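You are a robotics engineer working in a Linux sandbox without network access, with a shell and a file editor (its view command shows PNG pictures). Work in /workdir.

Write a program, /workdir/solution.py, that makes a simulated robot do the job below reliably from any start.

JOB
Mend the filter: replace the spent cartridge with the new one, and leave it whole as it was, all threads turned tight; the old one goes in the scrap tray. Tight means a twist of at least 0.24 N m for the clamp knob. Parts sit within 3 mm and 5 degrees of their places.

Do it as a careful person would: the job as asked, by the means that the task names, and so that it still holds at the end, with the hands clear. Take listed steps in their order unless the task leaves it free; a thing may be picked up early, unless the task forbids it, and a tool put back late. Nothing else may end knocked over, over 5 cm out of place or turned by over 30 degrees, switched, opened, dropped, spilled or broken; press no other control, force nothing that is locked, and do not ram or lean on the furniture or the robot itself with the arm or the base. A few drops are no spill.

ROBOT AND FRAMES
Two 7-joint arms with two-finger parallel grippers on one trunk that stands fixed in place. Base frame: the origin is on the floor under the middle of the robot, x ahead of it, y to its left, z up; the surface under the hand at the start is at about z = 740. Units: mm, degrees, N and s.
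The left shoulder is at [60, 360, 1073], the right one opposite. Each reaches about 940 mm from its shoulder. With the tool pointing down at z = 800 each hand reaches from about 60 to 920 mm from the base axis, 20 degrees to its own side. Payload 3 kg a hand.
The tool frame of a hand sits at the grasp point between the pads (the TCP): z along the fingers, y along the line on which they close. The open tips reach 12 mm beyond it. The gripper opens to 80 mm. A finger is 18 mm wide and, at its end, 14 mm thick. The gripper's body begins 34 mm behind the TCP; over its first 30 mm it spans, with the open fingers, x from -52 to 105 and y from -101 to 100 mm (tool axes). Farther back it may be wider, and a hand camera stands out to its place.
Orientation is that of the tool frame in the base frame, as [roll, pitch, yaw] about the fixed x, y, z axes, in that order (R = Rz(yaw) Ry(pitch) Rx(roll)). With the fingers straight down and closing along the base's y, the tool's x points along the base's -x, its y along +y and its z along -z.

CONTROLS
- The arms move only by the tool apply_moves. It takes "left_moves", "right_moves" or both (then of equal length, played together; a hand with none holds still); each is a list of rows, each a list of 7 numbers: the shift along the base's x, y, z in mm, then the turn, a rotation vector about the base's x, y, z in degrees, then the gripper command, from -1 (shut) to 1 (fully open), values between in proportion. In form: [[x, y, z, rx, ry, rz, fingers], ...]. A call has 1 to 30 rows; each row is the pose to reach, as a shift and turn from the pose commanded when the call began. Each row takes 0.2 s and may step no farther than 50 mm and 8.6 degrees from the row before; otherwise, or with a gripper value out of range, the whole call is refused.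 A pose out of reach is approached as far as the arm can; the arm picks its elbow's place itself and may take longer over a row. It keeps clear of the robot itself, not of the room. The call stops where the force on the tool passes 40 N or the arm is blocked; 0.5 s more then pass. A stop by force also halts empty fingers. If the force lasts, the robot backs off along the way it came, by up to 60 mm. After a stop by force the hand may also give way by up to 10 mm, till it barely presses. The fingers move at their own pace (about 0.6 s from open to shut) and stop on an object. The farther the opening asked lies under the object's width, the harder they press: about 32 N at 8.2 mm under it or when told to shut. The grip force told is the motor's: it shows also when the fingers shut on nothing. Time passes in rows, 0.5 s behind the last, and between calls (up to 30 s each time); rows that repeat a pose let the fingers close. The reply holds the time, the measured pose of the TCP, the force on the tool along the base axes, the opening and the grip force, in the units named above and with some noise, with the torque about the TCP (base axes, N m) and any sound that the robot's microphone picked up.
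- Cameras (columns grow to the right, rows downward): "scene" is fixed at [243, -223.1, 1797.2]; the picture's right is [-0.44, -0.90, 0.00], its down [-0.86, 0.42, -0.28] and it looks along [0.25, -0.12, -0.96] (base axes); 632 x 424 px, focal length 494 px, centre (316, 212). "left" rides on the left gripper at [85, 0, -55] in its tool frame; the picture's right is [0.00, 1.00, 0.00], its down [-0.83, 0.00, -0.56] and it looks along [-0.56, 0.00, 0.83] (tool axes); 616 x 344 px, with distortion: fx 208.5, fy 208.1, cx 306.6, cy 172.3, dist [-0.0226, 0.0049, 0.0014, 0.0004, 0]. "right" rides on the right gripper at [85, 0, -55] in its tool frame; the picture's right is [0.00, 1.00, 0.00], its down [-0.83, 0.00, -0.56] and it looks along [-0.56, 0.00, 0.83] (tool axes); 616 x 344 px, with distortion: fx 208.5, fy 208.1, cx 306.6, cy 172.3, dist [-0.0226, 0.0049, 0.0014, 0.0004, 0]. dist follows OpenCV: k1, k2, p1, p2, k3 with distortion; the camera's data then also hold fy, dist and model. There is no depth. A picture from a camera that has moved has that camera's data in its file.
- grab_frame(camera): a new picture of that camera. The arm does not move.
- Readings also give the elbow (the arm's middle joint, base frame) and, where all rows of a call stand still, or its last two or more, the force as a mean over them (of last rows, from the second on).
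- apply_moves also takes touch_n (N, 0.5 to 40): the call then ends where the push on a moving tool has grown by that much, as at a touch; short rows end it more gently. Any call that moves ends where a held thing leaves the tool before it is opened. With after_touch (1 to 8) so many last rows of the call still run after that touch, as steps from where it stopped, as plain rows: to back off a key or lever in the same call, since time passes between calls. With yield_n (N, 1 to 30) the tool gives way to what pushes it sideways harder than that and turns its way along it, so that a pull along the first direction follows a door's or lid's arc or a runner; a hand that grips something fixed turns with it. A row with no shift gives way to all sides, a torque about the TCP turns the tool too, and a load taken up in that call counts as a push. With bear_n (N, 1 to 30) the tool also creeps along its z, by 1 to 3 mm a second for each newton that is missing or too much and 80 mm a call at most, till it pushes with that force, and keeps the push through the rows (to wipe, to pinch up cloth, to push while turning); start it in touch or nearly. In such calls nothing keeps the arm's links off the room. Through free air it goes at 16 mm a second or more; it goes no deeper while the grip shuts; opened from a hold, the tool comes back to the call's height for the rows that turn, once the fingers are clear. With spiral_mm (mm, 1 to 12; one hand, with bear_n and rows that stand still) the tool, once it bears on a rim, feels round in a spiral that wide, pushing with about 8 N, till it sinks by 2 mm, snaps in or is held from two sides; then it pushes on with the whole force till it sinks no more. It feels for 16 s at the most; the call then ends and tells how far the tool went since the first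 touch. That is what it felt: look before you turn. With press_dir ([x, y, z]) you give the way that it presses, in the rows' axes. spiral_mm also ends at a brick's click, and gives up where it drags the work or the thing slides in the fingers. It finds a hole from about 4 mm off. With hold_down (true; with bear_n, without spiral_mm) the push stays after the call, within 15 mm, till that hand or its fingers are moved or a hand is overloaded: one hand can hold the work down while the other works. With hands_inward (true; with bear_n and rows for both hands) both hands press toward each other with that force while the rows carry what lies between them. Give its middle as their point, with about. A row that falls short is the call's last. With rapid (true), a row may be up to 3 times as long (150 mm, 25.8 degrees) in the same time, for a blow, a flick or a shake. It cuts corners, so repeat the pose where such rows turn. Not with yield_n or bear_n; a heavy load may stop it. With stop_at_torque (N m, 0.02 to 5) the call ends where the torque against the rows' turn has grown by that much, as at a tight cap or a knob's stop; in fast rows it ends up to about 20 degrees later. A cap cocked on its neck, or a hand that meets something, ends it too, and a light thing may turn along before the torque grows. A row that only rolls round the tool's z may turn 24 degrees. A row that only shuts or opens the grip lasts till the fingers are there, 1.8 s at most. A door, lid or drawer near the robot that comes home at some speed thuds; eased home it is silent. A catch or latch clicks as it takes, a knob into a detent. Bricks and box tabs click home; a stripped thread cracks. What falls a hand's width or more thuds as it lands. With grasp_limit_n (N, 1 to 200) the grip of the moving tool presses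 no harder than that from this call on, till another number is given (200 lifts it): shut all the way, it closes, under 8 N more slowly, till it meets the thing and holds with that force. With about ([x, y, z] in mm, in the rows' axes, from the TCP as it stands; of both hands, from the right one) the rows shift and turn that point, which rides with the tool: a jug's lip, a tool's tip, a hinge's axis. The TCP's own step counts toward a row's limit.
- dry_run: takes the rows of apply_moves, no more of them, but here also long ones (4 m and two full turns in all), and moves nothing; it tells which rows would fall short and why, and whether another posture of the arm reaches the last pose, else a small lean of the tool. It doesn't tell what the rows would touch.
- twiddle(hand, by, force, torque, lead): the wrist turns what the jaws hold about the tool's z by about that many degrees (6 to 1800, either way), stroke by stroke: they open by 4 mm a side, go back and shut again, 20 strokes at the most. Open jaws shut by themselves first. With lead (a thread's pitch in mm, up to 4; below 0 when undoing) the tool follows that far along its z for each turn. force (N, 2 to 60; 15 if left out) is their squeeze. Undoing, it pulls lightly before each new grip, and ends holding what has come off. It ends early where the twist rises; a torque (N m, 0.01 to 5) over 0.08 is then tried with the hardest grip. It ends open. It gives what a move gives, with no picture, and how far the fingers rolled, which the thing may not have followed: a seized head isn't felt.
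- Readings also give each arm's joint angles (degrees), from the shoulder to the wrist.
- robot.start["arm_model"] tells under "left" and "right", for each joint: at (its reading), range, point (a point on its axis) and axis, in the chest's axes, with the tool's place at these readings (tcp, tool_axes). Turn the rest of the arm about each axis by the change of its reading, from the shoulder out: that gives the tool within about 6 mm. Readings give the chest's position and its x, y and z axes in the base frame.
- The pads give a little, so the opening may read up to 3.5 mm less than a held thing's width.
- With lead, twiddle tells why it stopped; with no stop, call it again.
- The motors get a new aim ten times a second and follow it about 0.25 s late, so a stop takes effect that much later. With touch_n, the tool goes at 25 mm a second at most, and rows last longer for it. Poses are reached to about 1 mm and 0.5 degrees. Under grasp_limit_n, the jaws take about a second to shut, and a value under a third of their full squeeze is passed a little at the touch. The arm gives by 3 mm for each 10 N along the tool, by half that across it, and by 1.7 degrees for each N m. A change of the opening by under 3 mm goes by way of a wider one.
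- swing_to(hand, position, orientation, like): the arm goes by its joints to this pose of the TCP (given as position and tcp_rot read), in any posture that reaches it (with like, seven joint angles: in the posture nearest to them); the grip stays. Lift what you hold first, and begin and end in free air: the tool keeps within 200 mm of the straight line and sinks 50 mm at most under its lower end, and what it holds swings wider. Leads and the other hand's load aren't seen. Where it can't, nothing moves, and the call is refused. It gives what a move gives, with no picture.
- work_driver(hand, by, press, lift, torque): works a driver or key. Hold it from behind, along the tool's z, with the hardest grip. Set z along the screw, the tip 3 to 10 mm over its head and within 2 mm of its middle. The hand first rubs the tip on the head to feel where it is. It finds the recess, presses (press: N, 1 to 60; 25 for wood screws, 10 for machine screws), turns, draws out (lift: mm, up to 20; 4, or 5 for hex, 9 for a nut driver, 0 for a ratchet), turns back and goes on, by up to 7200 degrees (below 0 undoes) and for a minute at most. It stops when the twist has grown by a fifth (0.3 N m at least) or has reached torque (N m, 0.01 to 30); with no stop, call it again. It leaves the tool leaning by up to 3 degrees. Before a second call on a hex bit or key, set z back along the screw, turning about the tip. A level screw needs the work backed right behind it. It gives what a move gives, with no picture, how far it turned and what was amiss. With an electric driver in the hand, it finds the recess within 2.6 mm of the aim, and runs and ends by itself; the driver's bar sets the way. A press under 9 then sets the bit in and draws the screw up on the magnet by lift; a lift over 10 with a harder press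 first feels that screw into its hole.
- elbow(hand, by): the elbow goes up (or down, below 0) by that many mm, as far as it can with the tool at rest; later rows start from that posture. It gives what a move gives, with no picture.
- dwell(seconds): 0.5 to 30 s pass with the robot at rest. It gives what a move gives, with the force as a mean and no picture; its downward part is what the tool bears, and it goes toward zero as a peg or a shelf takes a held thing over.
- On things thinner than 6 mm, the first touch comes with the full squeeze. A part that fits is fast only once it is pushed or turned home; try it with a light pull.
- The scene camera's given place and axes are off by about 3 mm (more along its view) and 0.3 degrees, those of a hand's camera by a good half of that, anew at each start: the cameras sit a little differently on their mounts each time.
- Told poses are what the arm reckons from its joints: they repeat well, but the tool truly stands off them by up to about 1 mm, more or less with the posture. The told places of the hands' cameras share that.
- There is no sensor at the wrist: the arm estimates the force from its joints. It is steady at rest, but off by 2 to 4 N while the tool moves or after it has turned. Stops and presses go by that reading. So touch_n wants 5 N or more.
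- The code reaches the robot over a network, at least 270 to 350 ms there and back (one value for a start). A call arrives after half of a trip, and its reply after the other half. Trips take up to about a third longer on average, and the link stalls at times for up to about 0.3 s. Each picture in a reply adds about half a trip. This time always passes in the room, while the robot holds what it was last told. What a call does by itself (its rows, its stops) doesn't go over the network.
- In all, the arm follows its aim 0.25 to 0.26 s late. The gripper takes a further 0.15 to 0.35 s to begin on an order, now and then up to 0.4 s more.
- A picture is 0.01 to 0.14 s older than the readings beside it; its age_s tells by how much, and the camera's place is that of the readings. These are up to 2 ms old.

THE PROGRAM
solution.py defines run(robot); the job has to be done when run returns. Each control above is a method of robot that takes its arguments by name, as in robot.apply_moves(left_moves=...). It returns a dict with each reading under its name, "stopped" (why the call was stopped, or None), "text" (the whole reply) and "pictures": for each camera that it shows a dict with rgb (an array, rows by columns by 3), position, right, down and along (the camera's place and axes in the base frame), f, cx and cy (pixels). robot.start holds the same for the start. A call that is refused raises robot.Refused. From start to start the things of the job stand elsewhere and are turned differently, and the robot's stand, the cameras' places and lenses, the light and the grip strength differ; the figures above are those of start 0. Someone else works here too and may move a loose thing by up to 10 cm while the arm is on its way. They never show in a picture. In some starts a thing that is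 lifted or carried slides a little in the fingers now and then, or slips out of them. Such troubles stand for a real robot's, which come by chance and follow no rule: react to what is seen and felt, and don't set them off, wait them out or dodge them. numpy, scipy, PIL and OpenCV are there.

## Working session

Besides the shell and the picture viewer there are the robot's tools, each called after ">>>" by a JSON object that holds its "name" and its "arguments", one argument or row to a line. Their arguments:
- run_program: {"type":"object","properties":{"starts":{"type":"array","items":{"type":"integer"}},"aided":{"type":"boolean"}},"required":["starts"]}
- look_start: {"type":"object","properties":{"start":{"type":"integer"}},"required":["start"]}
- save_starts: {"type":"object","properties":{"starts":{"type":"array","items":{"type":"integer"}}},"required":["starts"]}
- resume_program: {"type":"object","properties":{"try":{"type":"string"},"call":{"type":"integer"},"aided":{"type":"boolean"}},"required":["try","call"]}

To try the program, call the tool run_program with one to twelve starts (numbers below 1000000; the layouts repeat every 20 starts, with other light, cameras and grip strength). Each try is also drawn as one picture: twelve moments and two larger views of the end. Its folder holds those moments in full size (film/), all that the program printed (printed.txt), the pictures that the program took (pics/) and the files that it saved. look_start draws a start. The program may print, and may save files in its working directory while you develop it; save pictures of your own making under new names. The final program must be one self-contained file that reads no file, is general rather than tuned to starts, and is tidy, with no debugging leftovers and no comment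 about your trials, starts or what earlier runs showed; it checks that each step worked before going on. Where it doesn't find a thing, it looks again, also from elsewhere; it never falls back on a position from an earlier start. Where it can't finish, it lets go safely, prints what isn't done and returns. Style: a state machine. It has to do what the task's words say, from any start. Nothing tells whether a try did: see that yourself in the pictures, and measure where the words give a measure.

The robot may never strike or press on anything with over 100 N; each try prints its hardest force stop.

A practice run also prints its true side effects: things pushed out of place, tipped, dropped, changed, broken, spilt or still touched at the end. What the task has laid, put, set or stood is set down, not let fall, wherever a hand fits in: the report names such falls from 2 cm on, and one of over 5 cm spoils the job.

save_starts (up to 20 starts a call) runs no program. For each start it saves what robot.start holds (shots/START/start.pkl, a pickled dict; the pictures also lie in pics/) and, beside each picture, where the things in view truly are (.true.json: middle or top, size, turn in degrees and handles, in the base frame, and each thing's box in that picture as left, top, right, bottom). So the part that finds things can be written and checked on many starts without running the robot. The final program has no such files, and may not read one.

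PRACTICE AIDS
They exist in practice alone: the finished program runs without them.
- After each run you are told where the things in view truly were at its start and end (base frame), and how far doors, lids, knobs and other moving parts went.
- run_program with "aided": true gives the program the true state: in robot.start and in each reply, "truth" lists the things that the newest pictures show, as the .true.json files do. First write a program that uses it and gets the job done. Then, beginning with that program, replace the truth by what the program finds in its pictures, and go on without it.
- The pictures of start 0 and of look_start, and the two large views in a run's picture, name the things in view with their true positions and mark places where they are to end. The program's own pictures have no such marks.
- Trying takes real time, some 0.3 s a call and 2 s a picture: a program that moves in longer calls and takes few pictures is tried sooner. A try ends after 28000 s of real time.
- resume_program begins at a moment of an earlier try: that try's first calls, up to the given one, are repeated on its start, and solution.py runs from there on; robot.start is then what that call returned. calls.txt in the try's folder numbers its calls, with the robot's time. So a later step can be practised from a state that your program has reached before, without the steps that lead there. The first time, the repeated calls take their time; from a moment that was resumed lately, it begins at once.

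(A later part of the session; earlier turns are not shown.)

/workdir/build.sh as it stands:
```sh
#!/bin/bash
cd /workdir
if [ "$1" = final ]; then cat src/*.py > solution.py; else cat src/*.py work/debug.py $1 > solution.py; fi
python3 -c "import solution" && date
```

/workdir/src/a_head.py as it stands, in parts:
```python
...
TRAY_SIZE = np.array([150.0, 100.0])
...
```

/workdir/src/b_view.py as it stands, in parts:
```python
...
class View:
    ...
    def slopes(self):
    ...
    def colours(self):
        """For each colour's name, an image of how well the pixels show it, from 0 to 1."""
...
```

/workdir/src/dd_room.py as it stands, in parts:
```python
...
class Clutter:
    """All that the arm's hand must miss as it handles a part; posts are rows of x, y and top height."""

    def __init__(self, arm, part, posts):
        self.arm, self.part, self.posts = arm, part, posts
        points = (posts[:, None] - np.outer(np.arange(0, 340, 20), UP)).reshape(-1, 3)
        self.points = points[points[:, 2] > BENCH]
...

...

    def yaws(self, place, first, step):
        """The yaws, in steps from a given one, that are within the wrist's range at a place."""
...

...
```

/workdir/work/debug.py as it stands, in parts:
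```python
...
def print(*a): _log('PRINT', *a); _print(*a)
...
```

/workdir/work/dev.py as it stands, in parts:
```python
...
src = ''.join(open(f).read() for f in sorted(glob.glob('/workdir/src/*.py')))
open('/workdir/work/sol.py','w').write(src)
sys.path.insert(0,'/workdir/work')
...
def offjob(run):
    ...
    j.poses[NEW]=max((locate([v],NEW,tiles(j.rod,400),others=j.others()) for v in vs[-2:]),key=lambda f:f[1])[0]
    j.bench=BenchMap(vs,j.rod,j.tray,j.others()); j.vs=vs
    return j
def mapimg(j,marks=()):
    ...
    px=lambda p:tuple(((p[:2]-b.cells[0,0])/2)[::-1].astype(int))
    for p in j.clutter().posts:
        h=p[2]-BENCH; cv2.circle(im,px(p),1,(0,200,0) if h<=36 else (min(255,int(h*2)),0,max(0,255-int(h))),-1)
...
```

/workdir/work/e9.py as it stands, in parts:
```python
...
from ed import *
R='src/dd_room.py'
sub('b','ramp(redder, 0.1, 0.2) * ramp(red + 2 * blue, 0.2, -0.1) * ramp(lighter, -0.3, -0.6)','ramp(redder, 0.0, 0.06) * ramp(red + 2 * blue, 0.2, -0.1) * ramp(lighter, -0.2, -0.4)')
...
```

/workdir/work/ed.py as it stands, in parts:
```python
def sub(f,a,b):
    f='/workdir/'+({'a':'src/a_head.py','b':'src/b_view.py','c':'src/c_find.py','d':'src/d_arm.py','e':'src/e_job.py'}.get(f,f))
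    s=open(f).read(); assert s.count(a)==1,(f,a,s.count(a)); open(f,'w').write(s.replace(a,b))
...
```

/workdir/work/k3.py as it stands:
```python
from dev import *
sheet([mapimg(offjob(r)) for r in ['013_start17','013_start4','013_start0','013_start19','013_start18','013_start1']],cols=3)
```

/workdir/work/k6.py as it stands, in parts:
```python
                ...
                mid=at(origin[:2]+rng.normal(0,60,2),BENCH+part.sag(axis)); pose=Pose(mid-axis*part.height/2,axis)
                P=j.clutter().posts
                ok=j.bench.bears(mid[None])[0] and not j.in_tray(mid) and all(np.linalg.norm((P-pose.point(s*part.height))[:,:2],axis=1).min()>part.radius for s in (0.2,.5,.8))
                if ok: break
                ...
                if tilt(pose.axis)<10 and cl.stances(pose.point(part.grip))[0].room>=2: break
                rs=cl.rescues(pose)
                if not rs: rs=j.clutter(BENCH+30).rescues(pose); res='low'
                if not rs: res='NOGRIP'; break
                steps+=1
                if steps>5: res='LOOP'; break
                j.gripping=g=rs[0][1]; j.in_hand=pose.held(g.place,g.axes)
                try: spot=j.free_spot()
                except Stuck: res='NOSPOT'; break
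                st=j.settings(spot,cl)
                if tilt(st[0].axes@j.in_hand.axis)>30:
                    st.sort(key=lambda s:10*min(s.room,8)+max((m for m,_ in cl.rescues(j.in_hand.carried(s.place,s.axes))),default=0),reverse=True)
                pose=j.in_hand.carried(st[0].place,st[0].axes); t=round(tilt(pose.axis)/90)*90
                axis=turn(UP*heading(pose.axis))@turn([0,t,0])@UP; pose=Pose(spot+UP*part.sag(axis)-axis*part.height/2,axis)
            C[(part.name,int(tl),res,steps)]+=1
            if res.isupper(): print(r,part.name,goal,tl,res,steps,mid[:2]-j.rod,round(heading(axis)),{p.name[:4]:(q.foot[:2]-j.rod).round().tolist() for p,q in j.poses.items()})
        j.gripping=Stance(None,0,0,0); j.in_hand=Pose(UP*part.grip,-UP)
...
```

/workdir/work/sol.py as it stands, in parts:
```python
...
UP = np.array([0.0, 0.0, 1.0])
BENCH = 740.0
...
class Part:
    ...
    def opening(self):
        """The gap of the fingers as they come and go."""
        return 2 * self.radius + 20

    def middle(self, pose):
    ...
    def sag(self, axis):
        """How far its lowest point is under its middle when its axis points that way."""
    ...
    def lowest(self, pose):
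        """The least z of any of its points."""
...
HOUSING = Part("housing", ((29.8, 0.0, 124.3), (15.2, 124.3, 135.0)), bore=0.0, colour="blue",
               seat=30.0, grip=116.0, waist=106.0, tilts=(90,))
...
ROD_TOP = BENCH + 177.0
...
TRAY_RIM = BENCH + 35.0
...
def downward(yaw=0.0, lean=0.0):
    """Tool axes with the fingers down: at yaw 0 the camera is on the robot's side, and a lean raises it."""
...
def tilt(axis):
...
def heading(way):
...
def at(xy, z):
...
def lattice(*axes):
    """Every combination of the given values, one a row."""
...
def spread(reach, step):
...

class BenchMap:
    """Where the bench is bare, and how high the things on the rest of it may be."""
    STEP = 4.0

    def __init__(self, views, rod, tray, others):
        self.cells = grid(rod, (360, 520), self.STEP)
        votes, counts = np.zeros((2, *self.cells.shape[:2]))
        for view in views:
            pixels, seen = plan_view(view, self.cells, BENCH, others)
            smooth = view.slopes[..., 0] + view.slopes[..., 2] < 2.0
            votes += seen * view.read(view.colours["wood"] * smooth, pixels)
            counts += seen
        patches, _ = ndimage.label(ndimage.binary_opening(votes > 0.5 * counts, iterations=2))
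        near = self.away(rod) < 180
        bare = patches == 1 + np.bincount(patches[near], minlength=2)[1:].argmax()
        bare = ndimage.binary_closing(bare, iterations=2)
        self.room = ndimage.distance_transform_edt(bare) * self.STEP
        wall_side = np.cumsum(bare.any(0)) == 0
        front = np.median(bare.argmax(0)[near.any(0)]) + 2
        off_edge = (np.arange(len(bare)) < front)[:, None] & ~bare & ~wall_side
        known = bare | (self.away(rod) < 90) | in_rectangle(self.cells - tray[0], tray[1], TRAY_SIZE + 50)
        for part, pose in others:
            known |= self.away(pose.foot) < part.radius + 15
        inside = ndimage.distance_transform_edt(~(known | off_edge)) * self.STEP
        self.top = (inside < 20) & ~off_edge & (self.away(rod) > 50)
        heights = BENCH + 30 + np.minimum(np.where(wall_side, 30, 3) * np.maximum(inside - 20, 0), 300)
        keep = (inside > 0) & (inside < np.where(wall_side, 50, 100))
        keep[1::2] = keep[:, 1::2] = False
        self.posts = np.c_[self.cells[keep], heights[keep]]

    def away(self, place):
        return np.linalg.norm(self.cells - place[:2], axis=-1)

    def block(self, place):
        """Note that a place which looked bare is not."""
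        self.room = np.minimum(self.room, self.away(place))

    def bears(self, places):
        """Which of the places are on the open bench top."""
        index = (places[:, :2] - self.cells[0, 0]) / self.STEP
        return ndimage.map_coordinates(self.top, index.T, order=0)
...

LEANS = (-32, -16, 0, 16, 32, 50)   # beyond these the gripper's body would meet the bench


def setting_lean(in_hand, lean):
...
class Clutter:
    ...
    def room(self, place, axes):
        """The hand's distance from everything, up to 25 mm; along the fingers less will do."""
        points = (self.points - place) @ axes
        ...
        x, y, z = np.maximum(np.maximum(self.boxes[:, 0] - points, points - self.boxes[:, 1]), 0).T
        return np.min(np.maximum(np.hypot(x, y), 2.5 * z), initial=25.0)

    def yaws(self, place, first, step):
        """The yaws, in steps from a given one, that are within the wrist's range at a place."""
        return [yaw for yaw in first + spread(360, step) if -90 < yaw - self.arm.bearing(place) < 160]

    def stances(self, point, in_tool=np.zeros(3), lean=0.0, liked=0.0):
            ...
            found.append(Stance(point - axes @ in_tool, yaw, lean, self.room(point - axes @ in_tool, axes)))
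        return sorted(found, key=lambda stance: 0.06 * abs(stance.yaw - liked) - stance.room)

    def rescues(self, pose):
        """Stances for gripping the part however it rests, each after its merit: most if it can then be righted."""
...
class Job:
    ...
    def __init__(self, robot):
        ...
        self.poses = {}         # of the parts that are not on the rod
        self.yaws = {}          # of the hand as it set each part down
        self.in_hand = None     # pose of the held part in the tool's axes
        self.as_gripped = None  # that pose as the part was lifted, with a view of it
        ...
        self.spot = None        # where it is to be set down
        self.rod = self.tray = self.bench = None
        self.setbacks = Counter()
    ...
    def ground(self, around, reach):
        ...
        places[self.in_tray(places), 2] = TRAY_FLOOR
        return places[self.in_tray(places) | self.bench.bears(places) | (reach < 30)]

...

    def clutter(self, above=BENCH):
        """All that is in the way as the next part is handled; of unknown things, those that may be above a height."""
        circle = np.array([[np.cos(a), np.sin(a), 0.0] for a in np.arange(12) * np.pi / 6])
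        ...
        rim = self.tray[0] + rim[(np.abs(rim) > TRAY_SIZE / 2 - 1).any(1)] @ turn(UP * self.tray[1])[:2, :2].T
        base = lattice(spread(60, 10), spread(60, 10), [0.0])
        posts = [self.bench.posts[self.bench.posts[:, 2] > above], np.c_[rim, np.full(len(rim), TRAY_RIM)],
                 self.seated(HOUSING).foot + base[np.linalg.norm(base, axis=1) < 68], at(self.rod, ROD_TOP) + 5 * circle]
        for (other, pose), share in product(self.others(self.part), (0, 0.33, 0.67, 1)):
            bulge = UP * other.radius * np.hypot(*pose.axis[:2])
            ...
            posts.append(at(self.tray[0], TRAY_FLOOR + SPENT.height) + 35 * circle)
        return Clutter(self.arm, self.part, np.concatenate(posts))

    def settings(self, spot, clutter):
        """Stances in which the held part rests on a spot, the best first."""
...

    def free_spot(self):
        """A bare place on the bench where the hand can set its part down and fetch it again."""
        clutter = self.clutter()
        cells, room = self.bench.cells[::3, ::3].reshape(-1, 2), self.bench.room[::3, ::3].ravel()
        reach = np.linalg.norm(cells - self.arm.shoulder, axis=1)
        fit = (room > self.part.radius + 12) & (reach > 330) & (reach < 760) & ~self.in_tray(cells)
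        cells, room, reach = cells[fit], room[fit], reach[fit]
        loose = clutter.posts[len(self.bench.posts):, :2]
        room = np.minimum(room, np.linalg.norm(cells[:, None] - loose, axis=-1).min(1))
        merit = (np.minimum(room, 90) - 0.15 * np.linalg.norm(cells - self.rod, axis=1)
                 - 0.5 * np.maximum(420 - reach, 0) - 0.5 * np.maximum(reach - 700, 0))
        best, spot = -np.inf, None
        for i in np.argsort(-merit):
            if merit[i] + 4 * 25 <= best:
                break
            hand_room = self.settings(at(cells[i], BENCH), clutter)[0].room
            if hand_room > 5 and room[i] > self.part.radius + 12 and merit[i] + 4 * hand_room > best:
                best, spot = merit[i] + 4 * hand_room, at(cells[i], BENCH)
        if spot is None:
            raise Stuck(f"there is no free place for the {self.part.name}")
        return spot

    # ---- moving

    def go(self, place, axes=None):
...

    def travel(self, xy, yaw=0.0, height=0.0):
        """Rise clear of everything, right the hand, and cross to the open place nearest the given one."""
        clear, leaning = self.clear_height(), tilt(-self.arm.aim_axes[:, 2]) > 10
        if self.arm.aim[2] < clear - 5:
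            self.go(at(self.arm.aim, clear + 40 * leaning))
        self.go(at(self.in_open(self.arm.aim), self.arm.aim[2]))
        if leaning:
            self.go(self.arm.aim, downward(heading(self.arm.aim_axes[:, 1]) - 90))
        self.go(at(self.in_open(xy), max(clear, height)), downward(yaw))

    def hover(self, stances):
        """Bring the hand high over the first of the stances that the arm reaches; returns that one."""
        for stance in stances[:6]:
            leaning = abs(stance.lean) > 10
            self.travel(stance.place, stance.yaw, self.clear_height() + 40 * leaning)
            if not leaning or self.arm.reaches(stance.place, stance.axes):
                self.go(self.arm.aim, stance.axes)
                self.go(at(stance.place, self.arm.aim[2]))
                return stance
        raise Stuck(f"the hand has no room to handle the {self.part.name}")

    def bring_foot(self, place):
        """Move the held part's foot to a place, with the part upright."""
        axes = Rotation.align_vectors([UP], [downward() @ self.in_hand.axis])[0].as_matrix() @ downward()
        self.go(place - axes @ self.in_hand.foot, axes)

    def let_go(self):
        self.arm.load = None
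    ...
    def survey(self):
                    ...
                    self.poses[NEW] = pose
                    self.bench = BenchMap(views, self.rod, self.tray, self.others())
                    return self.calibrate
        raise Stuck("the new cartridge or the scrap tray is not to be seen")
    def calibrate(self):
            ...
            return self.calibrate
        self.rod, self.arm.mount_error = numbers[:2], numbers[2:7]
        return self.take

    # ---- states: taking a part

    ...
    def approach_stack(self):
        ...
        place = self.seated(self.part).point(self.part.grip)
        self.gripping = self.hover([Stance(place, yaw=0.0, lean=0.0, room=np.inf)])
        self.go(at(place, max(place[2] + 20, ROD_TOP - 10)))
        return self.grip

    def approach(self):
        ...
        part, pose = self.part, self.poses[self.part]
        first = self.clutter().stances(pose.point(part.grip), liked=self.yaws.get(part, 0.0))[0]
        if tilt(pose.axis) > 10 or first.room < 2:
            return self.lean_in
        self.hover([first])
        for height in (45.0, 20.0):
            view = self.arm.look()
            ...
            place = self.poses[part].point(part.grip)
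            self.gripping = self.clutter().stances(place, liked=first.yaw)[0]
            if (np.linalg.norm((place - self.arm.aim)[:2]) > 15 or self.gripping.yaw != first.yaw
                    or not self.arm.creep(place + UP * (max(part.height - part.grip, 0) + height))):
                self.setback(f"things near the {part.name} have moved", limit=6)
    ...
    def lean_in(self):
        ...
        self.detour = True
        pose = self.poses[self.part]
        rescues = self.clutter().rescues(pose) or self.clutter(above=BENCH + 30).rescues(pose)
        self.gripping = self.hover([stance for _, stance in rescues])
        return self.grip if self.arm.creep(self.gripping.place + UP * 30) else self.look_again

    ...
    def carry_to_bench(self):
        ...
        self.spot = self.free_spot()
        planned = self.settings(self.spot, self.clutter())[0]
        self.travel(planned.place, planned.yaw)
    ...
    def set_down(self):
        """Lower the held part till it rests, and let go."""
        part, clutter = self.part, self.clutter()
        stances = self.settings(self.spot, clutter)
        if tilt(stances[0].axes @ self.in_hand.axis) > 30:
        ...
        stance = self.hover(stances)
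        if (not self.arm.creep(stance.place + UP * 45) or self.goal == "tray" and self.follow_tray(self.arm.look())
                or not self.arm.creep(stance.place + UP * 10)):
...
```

View /workdir/work/m.png

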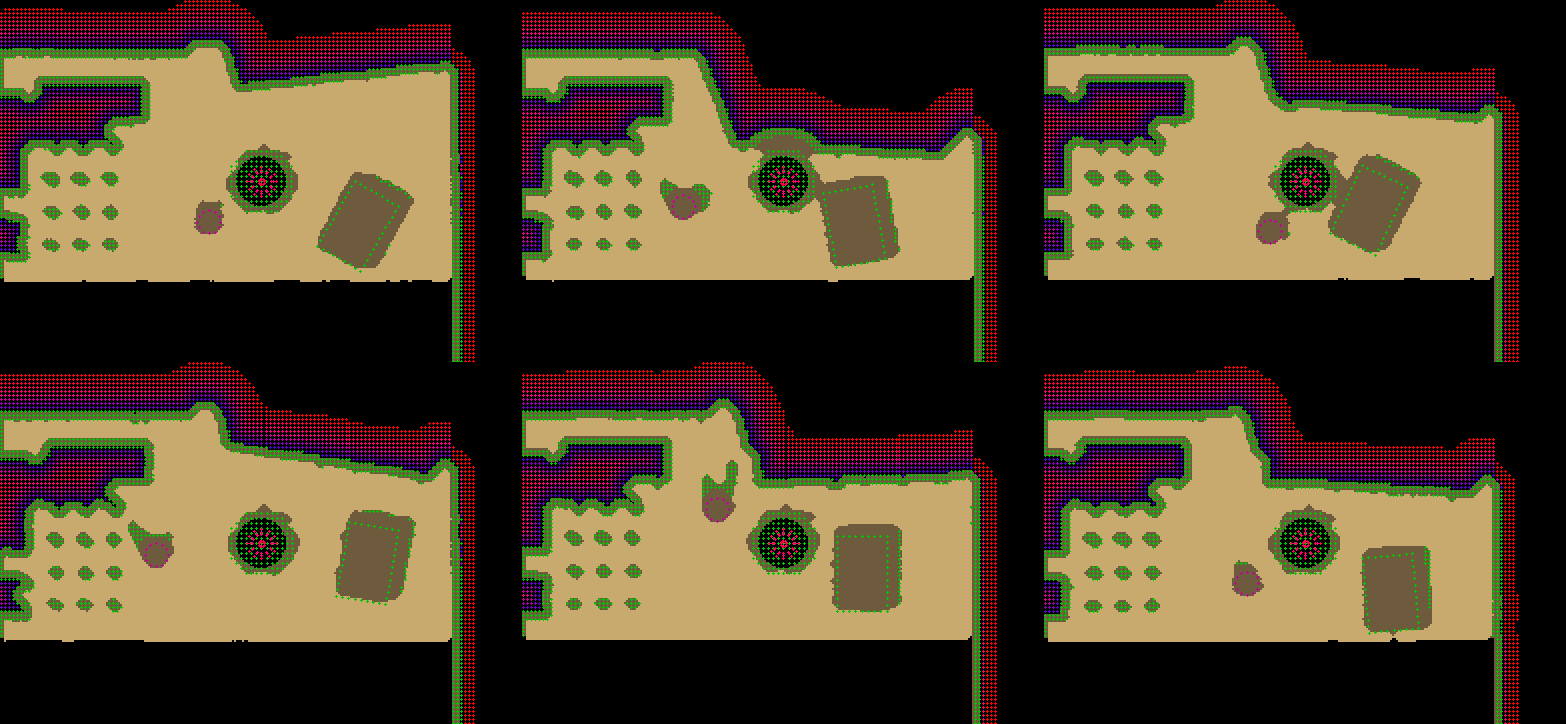

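```bash
cd /workdir && cat > work/e10.py <<'EOF'
import sys; sys.path.insert(0,'/workdir/work')
from ed import *
R='src/dd_room.py'
sub('a','return 2 * self.radius + 20','return 2 * self.radius + 15')
sub(R,'-90 < yaw - self.arm.bearing(place) < 160','-112 < yaw - self.arm.bearing(place) < 200')
block(R,'    def rescues(',None,'''    def rescues(self, pose, righting):
        """Stances for gripping the part however it rests, the roomiest first: those that can right it, or the rest."""
        part, found = self.part, []
        step = 15 if abs(pose.axis[2]) > 0.98 else 180 if part.height > 50 else 90
        heights = (part.waist, part.height / 2, part.height - part.waist) if step == 180 else (part.waist,)
        for yaw, lean, height in product(self.yaws(pose.foot, heading(pose.axis), step), LEANS, heights):
            axes = downward(yaw, lean)
            place = pose.point(height) - 5 * axes[:, 2]
            place[2] = max(place[2], part.lowest(pose) + 19)
            in_hand = pose.held(place, axes)
            if part.lowest(in_hand) > -32 and righting == (abs(setting_lean(in_hand, lean) - lean) > 10):
                found.append(Stance(place, yaw, lean, self.room(place, axes)))
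        return sorted((stance for stance in found if stance.room > 2), key=lambda s: 0.1 * abs(s.lean) - s.room)

    def settings(self, spot, in_hand, lean):
        """Stances in which a part gripped at `lean` rests on a spot; if it lies, their room is also that to right it."""
        lean = setting_lean(in_hand, lean)
        axis = downward(0, lean) @ in_hand.axis
        found = self.stances(spot + UP * self.part.sag(axis), self.part.middle(in_hand), lean)
        if tilt(axis) > 30:
            for stance in found:
                rescues = stance.room > 2 and self.rescues(in_hand.carried(stance.place, stance.axes), righting=True)
                stance.room = min(stance.room, rescues[0].room if rescues else 0.0)
            found.sort(key=lambda stance: -stance.room)
        return found
''')
block('e','    def settings(','    def free_spot(','''    def settings(self):
        return self.clutter().settings(self.spot, self.in_hand, self.gripping.lean)

''')
s=open('src/e_job.py').read().replace('self.settings(self.spot, self.clutter())','self.settings()'); open('src/e_job.py','w').write(s)
block('e','    def free_spot(','    # ---- moving','''    def free_spot(self):
        """A bare place on the bench where the hand can set its part down and fetch it again."""
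        part, clutter = self.part, self.clutter()
        axis = downward(0, setting_lean(self.in_hand, self.gripping.lean)) @ self.in_hand.axis
        span = np.hypot(part.radius, axis[0] * part.height / 2) + 10
        cells, room = self.bench.cells[::4, ::4].reshape(-1, 2), self.bench.room[::4, ::4].ravel()
        loose = clutter.posts[len(self.bench.posts):, :2]
        room = np.minimum(room, np.linalg.norm(cells[:, None] - loose, axis=-1).min(1))
        reach = np.linalg.norm(cells - self.arm.shoulder, axis=1)
        fit = np.flatnonzero((room > span) & (reach > 330) & (reach < 760) & ~self.in_tray(cells))
        merit = (np.minimum(room, 90) - 0.15 * np.linalg.norm(cells - self.rod, axis=1)
                 - 0.5 * np.maximum(420 - reach, 0) - 0.5 * np.maximum(reach - 700, 0))
        best, spot = -np.inf, None
        for i in fit[np.argsort(-merit[fit])]:
            if merit[i] + 4 * AMPLE <= best:
                break
            hand_room = clutter.settings(at(cells[i], BENCH), self.in_hand, self.gripping.lean)[0].room
            if hand_room > 5 and merit[i] + 4 * hand_room > best:
                best, spot = merit[i] + 4 * hand_room, at(cells[i], BENCH)
        if spot is None:
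            raise Stuck(f"there is no free place for the {part.name}")
        return spot

''')
sub(R,'initial=25.0','initial=AMPLE')
sub(R,'up to 25 mm;','up to what is ample;')
sub(R,'meet the bench\n','meet the bench\nAMPLE = 25.0\n')
block('e','''        part, clutter = self.part, self.clutter()
        stances = self.settings(self.spot, clutter)''','        if (not self.arm.creep(stance.place + UP * 45)','''        part, stance = self.part, self.hover(self.settings())
''')
sub('e','''        pose = self.poses[self.part]
        rescues = self.clutter().rescues(pose) or self.clutter(above=BENCH + 30).rescues(pose)
        self.gripping = self.hover([stance for _, stance in rescues])
''','''        self.gripping = self.hover(
            stance for above, righting in product((BENCH, BENCH + 30), (True, False))
            for stance in self.clutter(above).rescues(self.poses[self.part], righting)[:4])
''')
block('e','    def travel(','    def bring_foot(','''    def travel(self, xy, yaw=0.0, height=0.0):
        """Rise clear of everything, right the hand, and cross to the open place nearest the given one.

        The yaw is followed only so far as the wrist is sure to reach it.
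        """
        clear, leaning = self.clear_height(), tilt(-self.arm.aim_axes[:, 2]) > 10
        if self.arm.aim[2] < clear - 5:
            self.go(at(self.arm.aim, clear + 40 * leaning))
        self.go(at(self.in_open(self.arm.aim), self.arm.aim[2]))
        if leaning:
            self.go(self.arm.aim, downward(self.yaw))
        place = at(self.in_open(xy), max(clear, height))
        self.yaw = np.clip(yaw, self.arm.bearing(place) - 75, self.arm.bearing(place) + 155)
        self.go(place, downward(self.yaw))

    def hover(self, stances):
        """Bring the hand high over the first of the stances that the arm reaches; returns that one."""
        for stance in stances:
            leaning = abs(stance.lean) > 10
            self.travel(stance.place, stance.yaw, self.clear_height() + 40 * leaning)
            if (self.yaw == stance.yaw and not leaning) or self.arm.reaches(stance.place, stance.axes):
                self.go(self.arm.aim, stance.axes)
                self.go(at(stance.place, self.arm.aim[2]))
                return stance
        raise Stuck(f"the hand has no room to handle the {self.part.name}")

''')
sub('e','''        self.yaws = {}          # of the hand as it set each part down
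''','''        self.yaw = 0.0          # of the hand as it last travelled
        self.yaws = {}          # of the hand as it set each part down
''')
sub('e','''        first = self.clutter().stances(pose.point(part.grip), liked=self.yaws.get(part, 0.0))[0]
        if tilt(pose.axis) > 10 or first.room < 2:
            return self.lean_in
        self.hover([first])
''','''        stances = self.clutter().stances(pose.point(part.grip), liked=self.yaws.get(part, 0.0))
        if tilt(pose.axis) > 10 or stances[0].room < 2:
            return self.lean_in
        first = self.hover(stance for stance in stances if stance.room >= 2)
''')
sub('e','''            self.gripping = self.clutter().stances(place, liked=first.yaw)[0]
            if (np.linalg.norm((place - self.arm.aim)[:2]) > 15 or self.gripping.yaw != first.yaw
''','''            self.gripping = replace(first, place=place, room=self.clutter().room(place, first.axes))
            if (np.linalg.norm(place - first.place) > 15 or self.gripping.room < first.room / 3
''')
sub(R,'key=lambda stance: 0.06 * abs(stance.yaw - liked) - stance.room)','key=lambda stance: 0.06 * abs(stance.yaw - liked) - stance.room - 4 * min(stance.room, 5))')
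# base footprint and map after calibration
sub('e','''        base = lattice(spread(60, 10), spread(60, 10), [0.0])
        posts = [self.bench.posts[self.bench.posts[:, 2] > above], np.c_[rim, np.full(len(rim), TRAY_RIM)],
                 self.seated(HOUSING).foot + base[np.linalg.norm(base, axis=1) < 68], at(self.rod, ROD_TOP) + 5 * circle]
''','''        posts = [self.bench.posts[self.bench.posts[:, 2] > above], self.bench.base,
                 np.c_[rim, np.full(len(rim), TRAY_RIM)], at(self.rod, ROD_TOP) + 5 * circle]
''')
sub('c','''        self.posts = np.c_[self.cells[keep], heights[keep]]
''','''        self.posts = np.c_[self.cells[keep], heights[keep]]
        base = self.cells[(votes < 0.8) & (self.away(rod) < 70)]
        self.base = np.c_[base, np.full(len(base), BENCH + HOUSING.seat)]
''')
sub('e','''                    self.bench = BenchMap(views, self.rod, self.tray, self.others())
''','''                    self.surveys = views
''')
sub('e','''numbers[:2], numbers[2:7]
''','''numbers[:2], numbers[2:7]
        views = [view.remounted(self.arm.mount_error) for view in self.surveys + views]
        self.bench = BenchMap(views, self.rod, self.tray, self.others())
''')
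sub('e','self.rod = self.tray = self.bench = None','self.rod = self.tray = self.bench = self.surveys = None')
sub('work/dev.py',"j.bench=BenchMap(vs,","vs=vs+[V(len(vs)+i) for i in (1,2,3,4)]\n    j.bench=BenchMap(vs,")
sub('work/dev.py',"open('/workdir/work/sol.py','w').write(src)","if open('/workdir/work/sol.py').read()!=src: open('/workdir/work/sol.py','w').write(src)")
block('work/k6.py','                rs=cl.rescues(pose)','                if not rs: res=','''                rs=cl.rescues(pose,True)+cl.rescues(pose,False)
                if not rs: c2=j.clutter(BENCH+30); rs=c2.rescues(pose,True)+c2.rescues(pose,False); res='low'
''')
sub('work/k6.py','rs[0][1]','rs[0]')
block('work/k6.py','                st=j.settings','                pose=j.in_hand.carried','                j.spot=spot; st=j.settings()\n')
EOF
python3 work/e10.py && cd work && python3 k3.py && cat > mc.sh <<'EOF'
rm -f /tmp/mc_*; (for s in 17 4 0 19 18 1; do OMP_NUM_THREADS=1 python3 k6.py 013_start$s & done; wait) | cut -c1-170; python3 -c "
import pickle,glob,collections
C=sum((pickle.load(open(f,'rb')) for f in glob.glob('/tmp/mc_*')),collections.Counter())
print(*[(k,C[k]) for k in sorted(C)])"
EOF
time bash mc.sh
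```

```text
013_start18 clamp knob bench 180 NOGRIP 0 [-42.22 -75.93] -97 {'new ': [69.0, 133.0]}
013_start18 clamp knob bench 0 NOGRIP 0 [ 81.99 -39.91] 0 {'new ': [69.0, 133.0]}
013_start18 clamp knob bench 180 NOGRIP 0 [ 89.61 -75.54] -24 {'new ': [69.0, 133.0]}
013_start18 clamp knob bench 90 NOGRIP 0 [78.91 21.44] 30 {'new ': [69.0, 133.0]}
013_start18 housing bench 90 NOSPOT 1 [-78.47  65.21] 32 {'new ': [69.0, 133.0], 'clam': [-72.0, 136.0]}
013_start18 housing bench 90 NOSPOT 1 [-22.92 153.15] 137 {'new ': [69.0, 133.0], 'clam': [-72.0, 136.0]}
013_start18 pressure disc bench 0 NOGRIP 0 [85.34 27.1 ] 0 {'new ': [69.0, 133.0], 'clam': [-72.0, 136.0], 'hous': [-120.0, 56.0]}
013_start18 pressure disc bench 0 NOGRIP 0 [72.2  38.22] 0 {'new ': [69.0, 133.0], 'clam': [-72.0, 136.0], 'hous': [-120.0, 56.0]}
013_start18 spent cartridge tray 90 NOGRIP 0 [-11.41  90.99] -152 {'new ': [69.0, 133.0], 'clam': [-72.0, 136.0], 'hous': [-120.0, 56.0], 'pres': [-24.0, 216.0]}
013_start18 spent cartridge tray 90 NOGRIP 0 [76.95 16.95] 95 {'new ': [69.0, 133.0], 'clam': [-72.0, 136.0], 'hous': [-120.0, 56.0], 'pres': [-24.0, 216.0]}
013_start18 housing rod 90 NOSPOT 1 [-110.92  107.02] -59 {'clam': [-72.0, 136.0], 'spen': [-60.0, -156.0]}
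013_start18 housing rod 90 NOSPOT 1 [-138.79   64.62] 44 {'clam': [-72.0, 136.0], 'spen': [-60.0, -156.0]}
013_start18 housing rod 90 NOSPOT 1 [-110.87   17.86] 63 {'clam': [-72.0, 136.0], 'spen': [-60.0, -156.0]}
013_start4 clamp knob bench 180 NOGRIP 0 [-74.75 -43.94] 12 {'new ': [-50.0, 201.0]}
013_start4 clamp knob bench 90 NOGRIP 0 [47.04 89.61] -40 {'new ': [-50.0, 201.0]}
013_start4 clamp knob bench 90 NOGRIP 0 [-72.5   -0.27] -77 {'new ': [-50.0, 201.0]}
013_start4 housing bench 90 NOSPOT 1 [-116.1  -14.4] -50 {'new ': [-50.0, 201.0], 'clam': [-120.0, 104.0]}
013_start4 housing bench 90 NOSPOT 1 [-80.52  55.19] -102 {'new ': [-50.0, 201.0], 'clam': [-120.0, 104.0]}
013_start4 housing bench 90 NOSPOT 1 [-113.3   -12.81] 66 {'new ': [-50.0, 201.0], 'clam': [-120.0, 104.0]}
013_start4 housing bench 90 NOSPOT 1 [-19.87 108.84] 53 {'new ': [-50.0, 201.0], 'clam': [-120.0, 104.0]}
013_start4 pressure disc bench 0 NOGRIP 0 [ 8.29 90.47] 0 {'new ': [-50.0, 201.0], 'clam': [-120.0, 104.0], 'hous': [56.0, 184.0]}
013_start4 pressure disc bench 0 NOGRIP 0 [28.34 82.41] 0 {'new ': [-50.0, 201.0], 'clam': [-120.0, 104.0], 'hous': [56.0, 184.0]}
013_start4 spent cartridge tray 90 NOSPOT 1 [-115.05  -35.81] 56 {'new ': [-50.0, 201.0], 'clam': [-120.0, 104.0], 'hous': [56.0, 184.0], 'pres': [-88.0, 56.0]}
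013_start4 spent cartridge tray 90 NOSPOT 1 [-150.73   40.27] -127 {'new ': [-50.0, 201.0], 'clam': [-120.0, 104.0], 'hous': [56.0, 184.0], 'pres': [-88.0, 56.0]}
013_start4 spent cartridge tray 90 NOSPOT 1 [-179.7   -5.3] -14 {'new ': [-50.0, 201.0], 'clam': [-120.0, 104.0], 'hous': [56.0, 184.0], 'pres': [-88.0, 56.0]}
013_start4 new cartridge rod 90 NOGRIP 0 [ -5.58 165.38] -87 {'clam': [-120.0, 104.0], 'hous': [56.0, 184.0], 'pres': [-88.0, 56.0], 'spen': [-88.0, -141.0]}
013_start4 new cartridge rod 90 NOGRIP 0 [  3.91 130.86] 118 {'clam': [-120.0, 104.0], 'hous': [56.0, 184.0], 'pres': [-88.0, 56.0], 'spen': [-88.0, -141.0]}
013_start4 new cartridge rod 90 NOSPOT 1 [-32.41 143.84] 29 {'clam': [-120.0, 104.0], 'hous': [56.0, 184.0], 'pres': [-88.0, 56.0], 'spen': [-88.0, -141.0]}
013_start4 pressure disc rod 0 NOGRIP 0 [30.6  92.67] 0 {'clam': [-120.0, 104.0], 'hous': [56.0, 184.0], 'spen': [-88.0, -141.0]}
013_start4 housing rod 90 NOSPOT 1 [-20.58 155.63] -67 {'clam': [-120.0, 104.0], 'spen': [-88.0, -141.0]}
013_start0 clamp knob bench 90 NOGRIP 0 [108.1   78.91] -136 {'new ': [-99.0, 72.0]}
013_start0 clamp knob bench 90 NOGRIP 0 [-72.5   -0.27] -77 {'new ': [-99.0, 72.0]}
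013_start0 pressure disc bench 0 NOGRIP 0 [-85.51 -11.48] 0 {'new ': [-99.0, 72.0], 'clam': [72.0, 136.0], 'hous': [-24.0, 184.0]}
013_start19 clamp knob bench 90 NOGRIP 0 [   2.48 -139.5 ] -66 {'new ': [-22.0, 211.0]}
013_start19 housing bench 90 NOGRIP 0 [120.14  11.31] -87 {'new ': [-22.0, 211.0], 'clam': [88.0, 120.0]}
013_start19 pressure disc bench 0 NOGRIP 0 [-64.46  52.38] 0 {'new ': [-22.0, 211.0], 'clam': [88.0, 120.0], 'hous': [-88.0, 120.0]}
013_start19 pressure disc bench 0 NOGRIP 0 [-45.5   85.26] 0 {'new ': [-22.0, 211.0], 'clam': [88.0, 120.0], 'hous': [-88.0, 120.0]}
013_start19 spent cartridge tray 90 NOGRIP 0 [-46.17 -85.36] -40 {'new ': [-22.0, 211.0], 'clam': [88.0, 120.0], 'hous': [-88.0, 120.0], 'pres': [88.0, -120.0]}
013_start19 housing rod 90 NOGRIP 0 [ -54.5  -106.34] -168 {'clam': [88.0, 120.0], 'spen': [-39.0, -211.0]}
013_start1 clamp knob bench 90 NOGRIP 0 [ 81.99 -39.91] 10 {'new ': [-79.0, 117.0]}
013_start1 clamp knob bench 0 NOGRIP 0 [ 89.61 -75.54] 0 {'new ': [-79.0, 117.0]}
013_start1 housing bench 90 NOSPOT 1 [-135.01   23.18] -96 {'new ': [-79.0, 117.0], 'clam': [56.0, 152.0]}
013_start1 housing bench 90 NOGRIP 0 [-85.61  -8.1 ] 93 {'new ': [-79.0, 117.0], 'clam': [56.0, 152.0]}
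013_start1 pressure disc bench 0 NOGRIP 0 [-61.79 -62.58] 0 {'new ': [-79.0, 117.0], 'clam': [56.0, 152.0], 'hous': [-120.0, -8.0]}
013_start1 pressure disc bench 0 NOGRIP 0 [-28.59  83.34] 0 {'new ': [-79.0, 117.0], 'clam': [56.0, 152.0], 'hous': [-120.0, -8.0]}
013_start1 spent cartridge tray 90 NOGRIP 0 [-116.66  -78.47] -172 {'new ': [-79.0, 117.0], 'clam': [56.0, 152.0], 'hous': [-120.0, -8.0], 'pres': [-24.0, 216.0]}
013_start1 spent cartridge tray 90 NOSPOT 1 [-17.95 126.5 ] -110 {'new ': [-79.0, 117.0], 'clam': [56.0, 152.0], 'hous': [-120.0, -8.0], 'pres': [-24.0, 216.0]}
013_start1 spent cartridge tray 90 NOGRIP 0 [ 77.87 -58.07] -86 {'new ': [-79.0, 117.0], 'clam': [56.0, 152.0], 'hous': [-120.0, -8.0], 'pres': [-24.0, 216.0]}
013_start1 housing rod 90 NOSPOT 1 [-148.59   38.26] -95 {'clam': [56.0, 152.0], 'spen': [-99.0, -170.0]}
013_start1 clamp knob rod 0 NOGRIP 0 [94.77 60.55] 0 {'spen': [-99.0, -170.0]}
013_start1 clamp knob rod 90 NOGRIP 0 [58.18 76.87] -119 {'spen': [-99.0, -170.0]}
013_start17 pressure disc bench 0 NOGRIP 0 [ 98.6  -76.96] 0 {'new ': [-80.0, 105.0], 'clam': [72.0, 136.0], 'hous': [104.0, -136.0]}
(('clamp knob', 0, 'NOGRIP', 0), 3) (('clamp knob', 0, 'ok', 0), 12) (('clamp knob', 0, 'ok', 1), 1) (('clamp knob', 90, 'NOGRIP', 0), 8) (('clamp knob', 90, 'ok', 1), 4) (('clamp knob', 90, 'ok', 2), 17) (('clamp knob', 180, 'NOGRIP', 0), 3) (('clamp knob', 180, 'ok', 2), 8) (('clamp knob', 180, 'ok', 3), 4) (('housing', 0, 'ok', 0), 21) (('housing', 90, 'NOGRIP', 0), 3) (('housing', 90, 'NOSPOT', 1), 12) (('housing', 90, 'low', 1), 1) (('housing', 90, 'ok', 1), 15) (('housing', 90, 'ok', 2), 8) (('new cartridge', 0, 'ok', 0), 8) (('new cartridge', 90, 'NOGRIP', 0), 2) (('new cartridge', 90, 'NOSPOT', 1), 1) (('new cartridge', 90, 'low', 1),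 2) (('new cartridge', 90, 'ok', 1), 7) (('new cartridge', 90, 'ok', 2), 10) (('pressure disc', 0, 'NOGRIP', 0), 11) (('pressure disc', 0, 'ok', 0), 44) (('pressure disc', 0, 'ok', 1), 5) (('spent cartridge', 0, 'ok', 0), 10) (('spent cartridge', 90, 'NOGRIP', 0), 5) (('spent cartridge', 90, 'NOSPOT', 1), 4) (('spent cartridge', 90, 'ok', 1), 1) (('spent cartridge', 90, 'ok', 2), 10)
real	2m26.363s
user	4m9.562s
sys	0m8.390s
```

View /workdir/work/m.png

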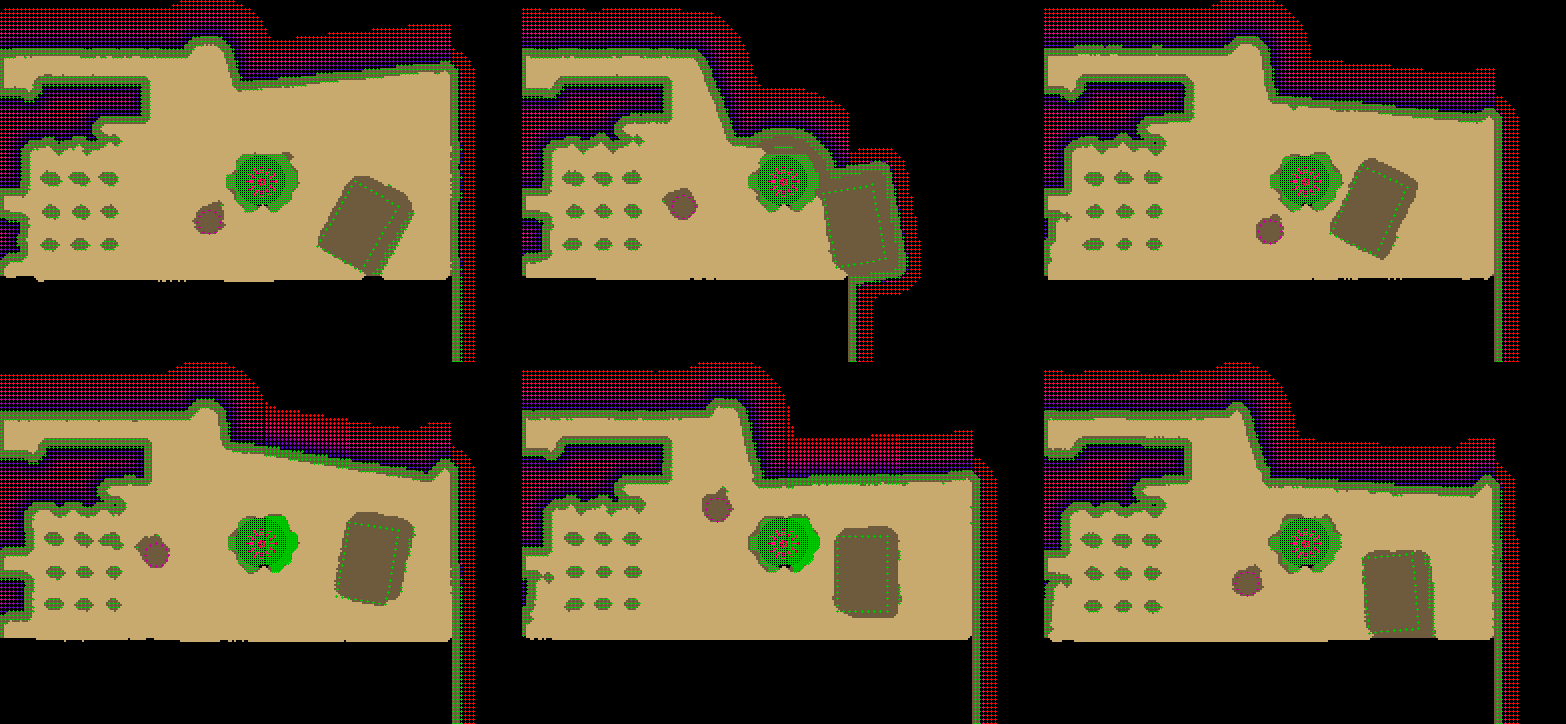

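```bash
cd /workdir && cat > work/e11.py <<'EOF'
import sys; sys.path.insert(0,'/workdir/work')
from ed import *
R='src/dd_room.py'
block('c','class BenchMap:',None,'''class BenchMap:
    """Where the bench is bare, and how high the things on the rest of it may be.

    Small things count as low, large ones rise backward like the leaflets, and a wall stands on the right.
    """
    STEP = 4.0
    LOW = BENCH + 30.0

    def __init__(self, views, rod, tray, others):
        self.cells = grid(rod, (360, 520), self.STEP)
        votes, counts = np.zeros((2, *self.cells.shape[:2]))
        for view in views:
            pixels, seen = plan_view(view, self.cells, BENCH, others)
            smooth = view.slopes[..., 0] + view.slopes[..., 2] < 2.0
            votes += seen * view.read(view.colours["wood"] * smooth, pixels)
            counts += seen
        covered = (self.away(rod) < 80) | in_rectangle(self.cells - tray[0], tray[1], TRAY_SIZE + 50)
        for part, pose in others:
            covered |= self.away(pose.foot) < part.radius + 15
        wood = ndimage.binary_opening(votes > 0.5 * counts, iterations=2)
        known = ndimage.binary_propagation(covered, mask=wood | covered)
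        bare = ndimage.binary_closing(wood & known, iterations=2)
        self.room = ndimage.distance_transform_edt(bare) * self.STEP

        rows = np.arange(len(bare))[:, None]
        wall_side = np.cumsum(bare.any(0)) == 0
        off_edge = (rows < np.median(bare.argmax(0)[bare.any(0)]) + 2) & ~bare & ~wall_side
        unknown = ~(bare | covered | off_edge)
        inside = ndimage.distance_transform_edt(unknown) * self.STEP
        behind = (rows - np.maximum.accumulate(rows * ~unknown)) * self.STEP
        tall = np.where(wall_side, inside > 24, behind > 35)
        heights = np.where(tall, BENCH + np.minimum(np.where(wall_side, np.inf, 1.5 * behind), 330), self.LOW)
        keep = unknown & (inside < np.where(wall_side, 50, 130))
        keep[1::2] = keep[:, 1::2] = False
        self.posts = np.c_[self.cells[keep], heights[keep]]
        base = self.cells[(votes < 0.8) & (self.away(rod) < 70)]
        self.base = np.c_[base, np.full(len(base), BENCH + HOUSING.seat)]
        self.top = (inside < 20) & ~off_edge & (self.away(rod) > 50)

    def away(self, place):
        return np.linalg.norm(self.cells - place[:2], axis=-1)

    def read(self, layer, places):
        return ndimage.map_coordinates(layer, ((places[:, :2] - self.cells[0, 0]) / self.STEP).T, order=0)

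    def block(self, place):
        """Note that a place which looked bare is not."""
        self.room = np.minimum(self.room, self.away(place))
''')
sub('e','self.bench.bears(places)','self.bench.read(self.bench.top, places)')
block(R,'''    """All that the arm's hand must miss''','        points = (posts','''    """All that the hand must miss as it handles a part: posts, as rows of x, y and top height."""

    def __init__(self, arm, bench, part, known_posts, small_things):
        self.arm, self.bench, self.part, self.known_posts = arm, bench, part, known_posts
        posts = np.r_[known_posts, bench.posts[small_things | (bench.posts[:, 2] > bench.LOW)]]
''')
sub(R,'    def yaws(','''    def floor_room(self, places):
        """How far the bench is bare round each of the places."""
        gaps = np.linalg.norm(places[:, None, :2] - self.known_posts[:, :2], axis=-1)
        return np.minimum(self.bench.read(self.bench.room, places), gaps.min(1))

    def yaws(''')
block(R,'''            for stance in found:
                rescues =''','            found.sort(','''            for stance in found:
                pose = in_hand.carried(stance.place, stance.axes)
                ends = pose.point(np.array([[0.1], [0.9]]) * self.part.height)
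                stance.room = min(stance.room, self.floor_room(ends).min() - self.part.radius - 4)
                rescues = stance.room > 2 and self.rescues(pose, righting=True)
                stance.room = min(stance.room, rescues[0].room if rescues else 0.0)
''')
sub('e','''    def clutter(self, above=BENCH):
        """All that is in the way as the next part is handled; of unknown things, those that may be above a height."""''','''    def clutter(self, small_things=True):
        """All that is in the way as the next part is handled."""''')
sub('e','''[self.bench.posts[self.bench.posts[:, 2] > above], self.bench.base,
                 np.c_[rim''','''[self.bench.base, np.c_[rim''')
sub('e','Clutter(self.arm, self.part, np.concatenate(posts))','Clutter(self.arm, self.bench, self.part, np.concatenate(posts), small_things)')
sub('e','''for above, righting in product((BENCH, BENCH + 30), (True, False))
            for stance in self.clutter(above)''','''for small_things, righting in product((True, False), repeat=2)
            for stance in self.clutter(small_things)''')
block('e','''        axis = downward(0, setting_lean(self.in_hand, self.gripping.lean)) @ self.in_hand.axis
        span''','        best, spot = -np.inf','''        cells = self.bench.cells[::4, ::4].reshape(-1, 2)
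        room, reach = clutter.floor_room(cells), np.linalg.norm(cells - self.arm.shoulder, axis=1)
        fit = np.flatnonzero((room > part.radius + 10) & (reach > 330) & (reach < 760) & ~self.in_tray(cells))
        crowding = sum(np.maximum(150 - np.linalg.norm(cells - pose.foot[:2], axis=1), 0) * other.height
                       for other, pose in self.poses.items())
        merit = (np.minimum(room, 90) - 0.003 * crowding - 0.1 * np.linalg.norm(cells - self.rod, axis=1)
                 - 0.5 * np.maximum(420 - reach, 0) - 0.5 * np.maximum(reach - 700, 0))
''')
sub('work/dev.py','for p in j.clutter().posts:','for p in np.r_[j.clutter().known_posts,b.posts]:')
sub('work/k6.py','P=j.clutter().posts','P=np.r_[j.clutter().known_posts,j.bench.posts]')
sub('work/k6.py','j.bench.bears(mid[None])','j.bench.read(j.bench.top,mid[None])')
sub('work/k6.py','j.clutter(BENCH+30)','j.clutter(False)')
sub('work/k6.py',"if res.isupper(): print","if res in ('NOSPOT','LOOP'): print")
sub('work/k6.py',"C[(part.name,int(tl),res,steps)]","C[(goal,part.name[:6],res)]")
EOF
python3 work/e11.py && cd work && python3 k3.py && time bash mc.sh
```

```text
013_start18 new cartridge rod 90 NOSPOT 1 [ 36.12 139.05] -157 {'clam': [-104.0, 120.0], 'hous': [-40.0, 200.0], 'pres': [-120.0, 8.0], 'spen': [-60.0, -156.0]}
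(('bench', 'clamp ', 'NOGRIP'), 12) (('bench', 'clamp ', 'ok'), 18) (('bench', 'housin', 'NOGRIP'), 2) (('bench', 'housin', 'ok'), 28) (('bench', 'pressu', 'NOGRIP'), 10) (('bench', 'pressu', 'ok'), 20) (('rod', 'clamp ', 'NOGRIP'), 1) (('rod', 'clamp ', 'low'), 1) (('rod', 'clamp ', 'ok'), 28) (('rod', 'housin', 'NOGRIP'), 3) (('rod', 'housin', 'ok'), 27) (('rod', 'new ca', 'NOGRIP'), 2) (('rod', 'new ca', 'NOSPOT'), 1) (('rod', 'new ca', 'ok'), 27) (('rod', 'pressu', 'NOGRIP'), 2) (('rod', 'pressu', 'ok'), 28) (('tray', 'spent ', 'NOGRIP'), 4) (('tray', 'spent ', 'ok'), 26)
real	5m7.488s
user	9m39.095s
sys	0m13.992s
```

View /workdir/work/m.png

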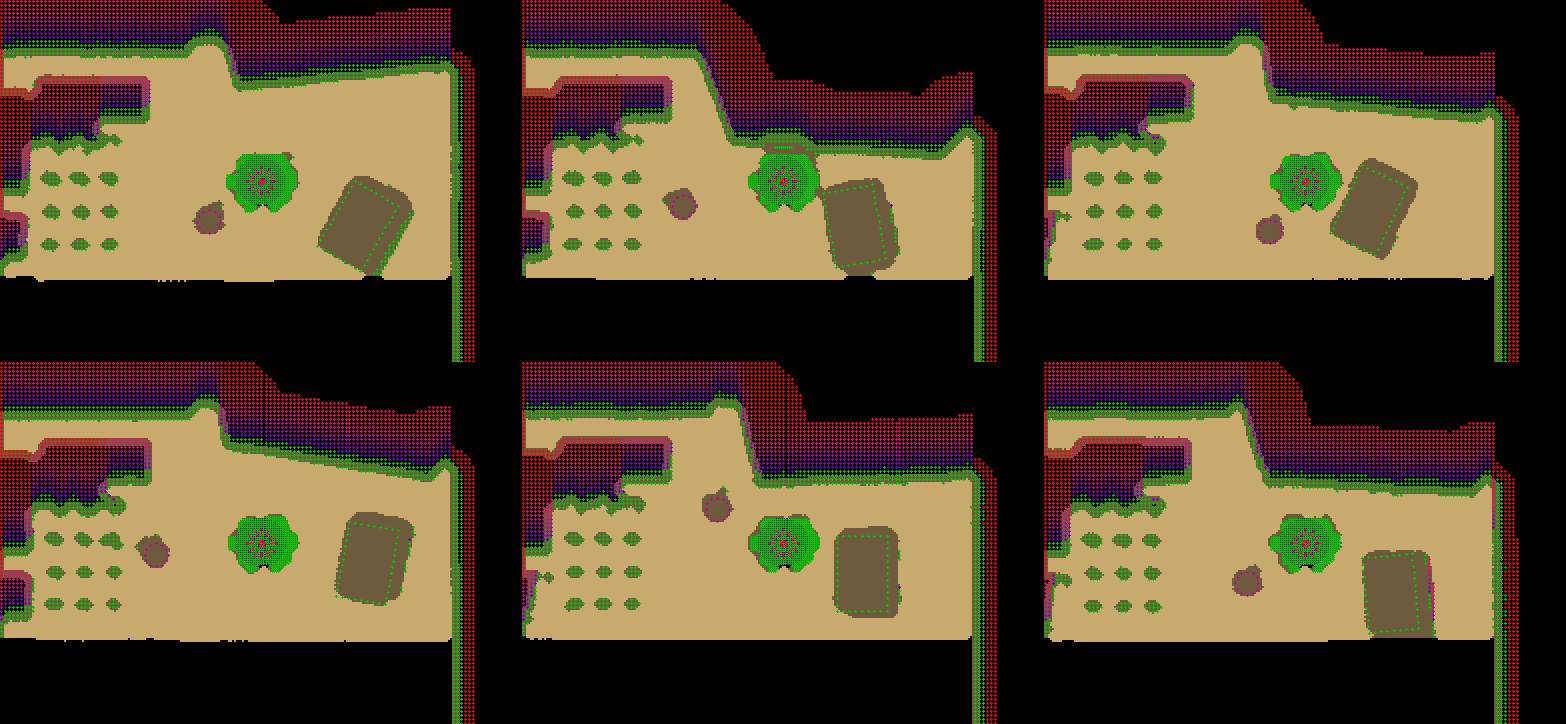

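```bash
cd /workdir && python3 - <<'EOF'
import sys; sys.path.insert(0,'/workdir/work')
from ed import *
sub('c','unknown = ~(bare | covered | off_edge)','unknown = ndimage.binary_opening(~(bare | covered | off_edge))')
sub('c','''        tall = np.where(wall_side, inside > 24, behind > 35)
        heights = np.where(tall, BENCH + np.minimum(np.where(wall_side, np.inf, 1.5 * behind), 330), self.LOW)
''','''        heights = np.where(wall_side, 330 * (inside > 24), np.minimum(1.5 * behind, 6 * inside) * (behind > 35))
        heights = np.maximum(BENCH + np.minimum(heights, 330), self.LOW)
''')
EOF
./build.sh work/x_drop.py
```

```text
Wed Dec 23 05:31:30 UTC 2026
```

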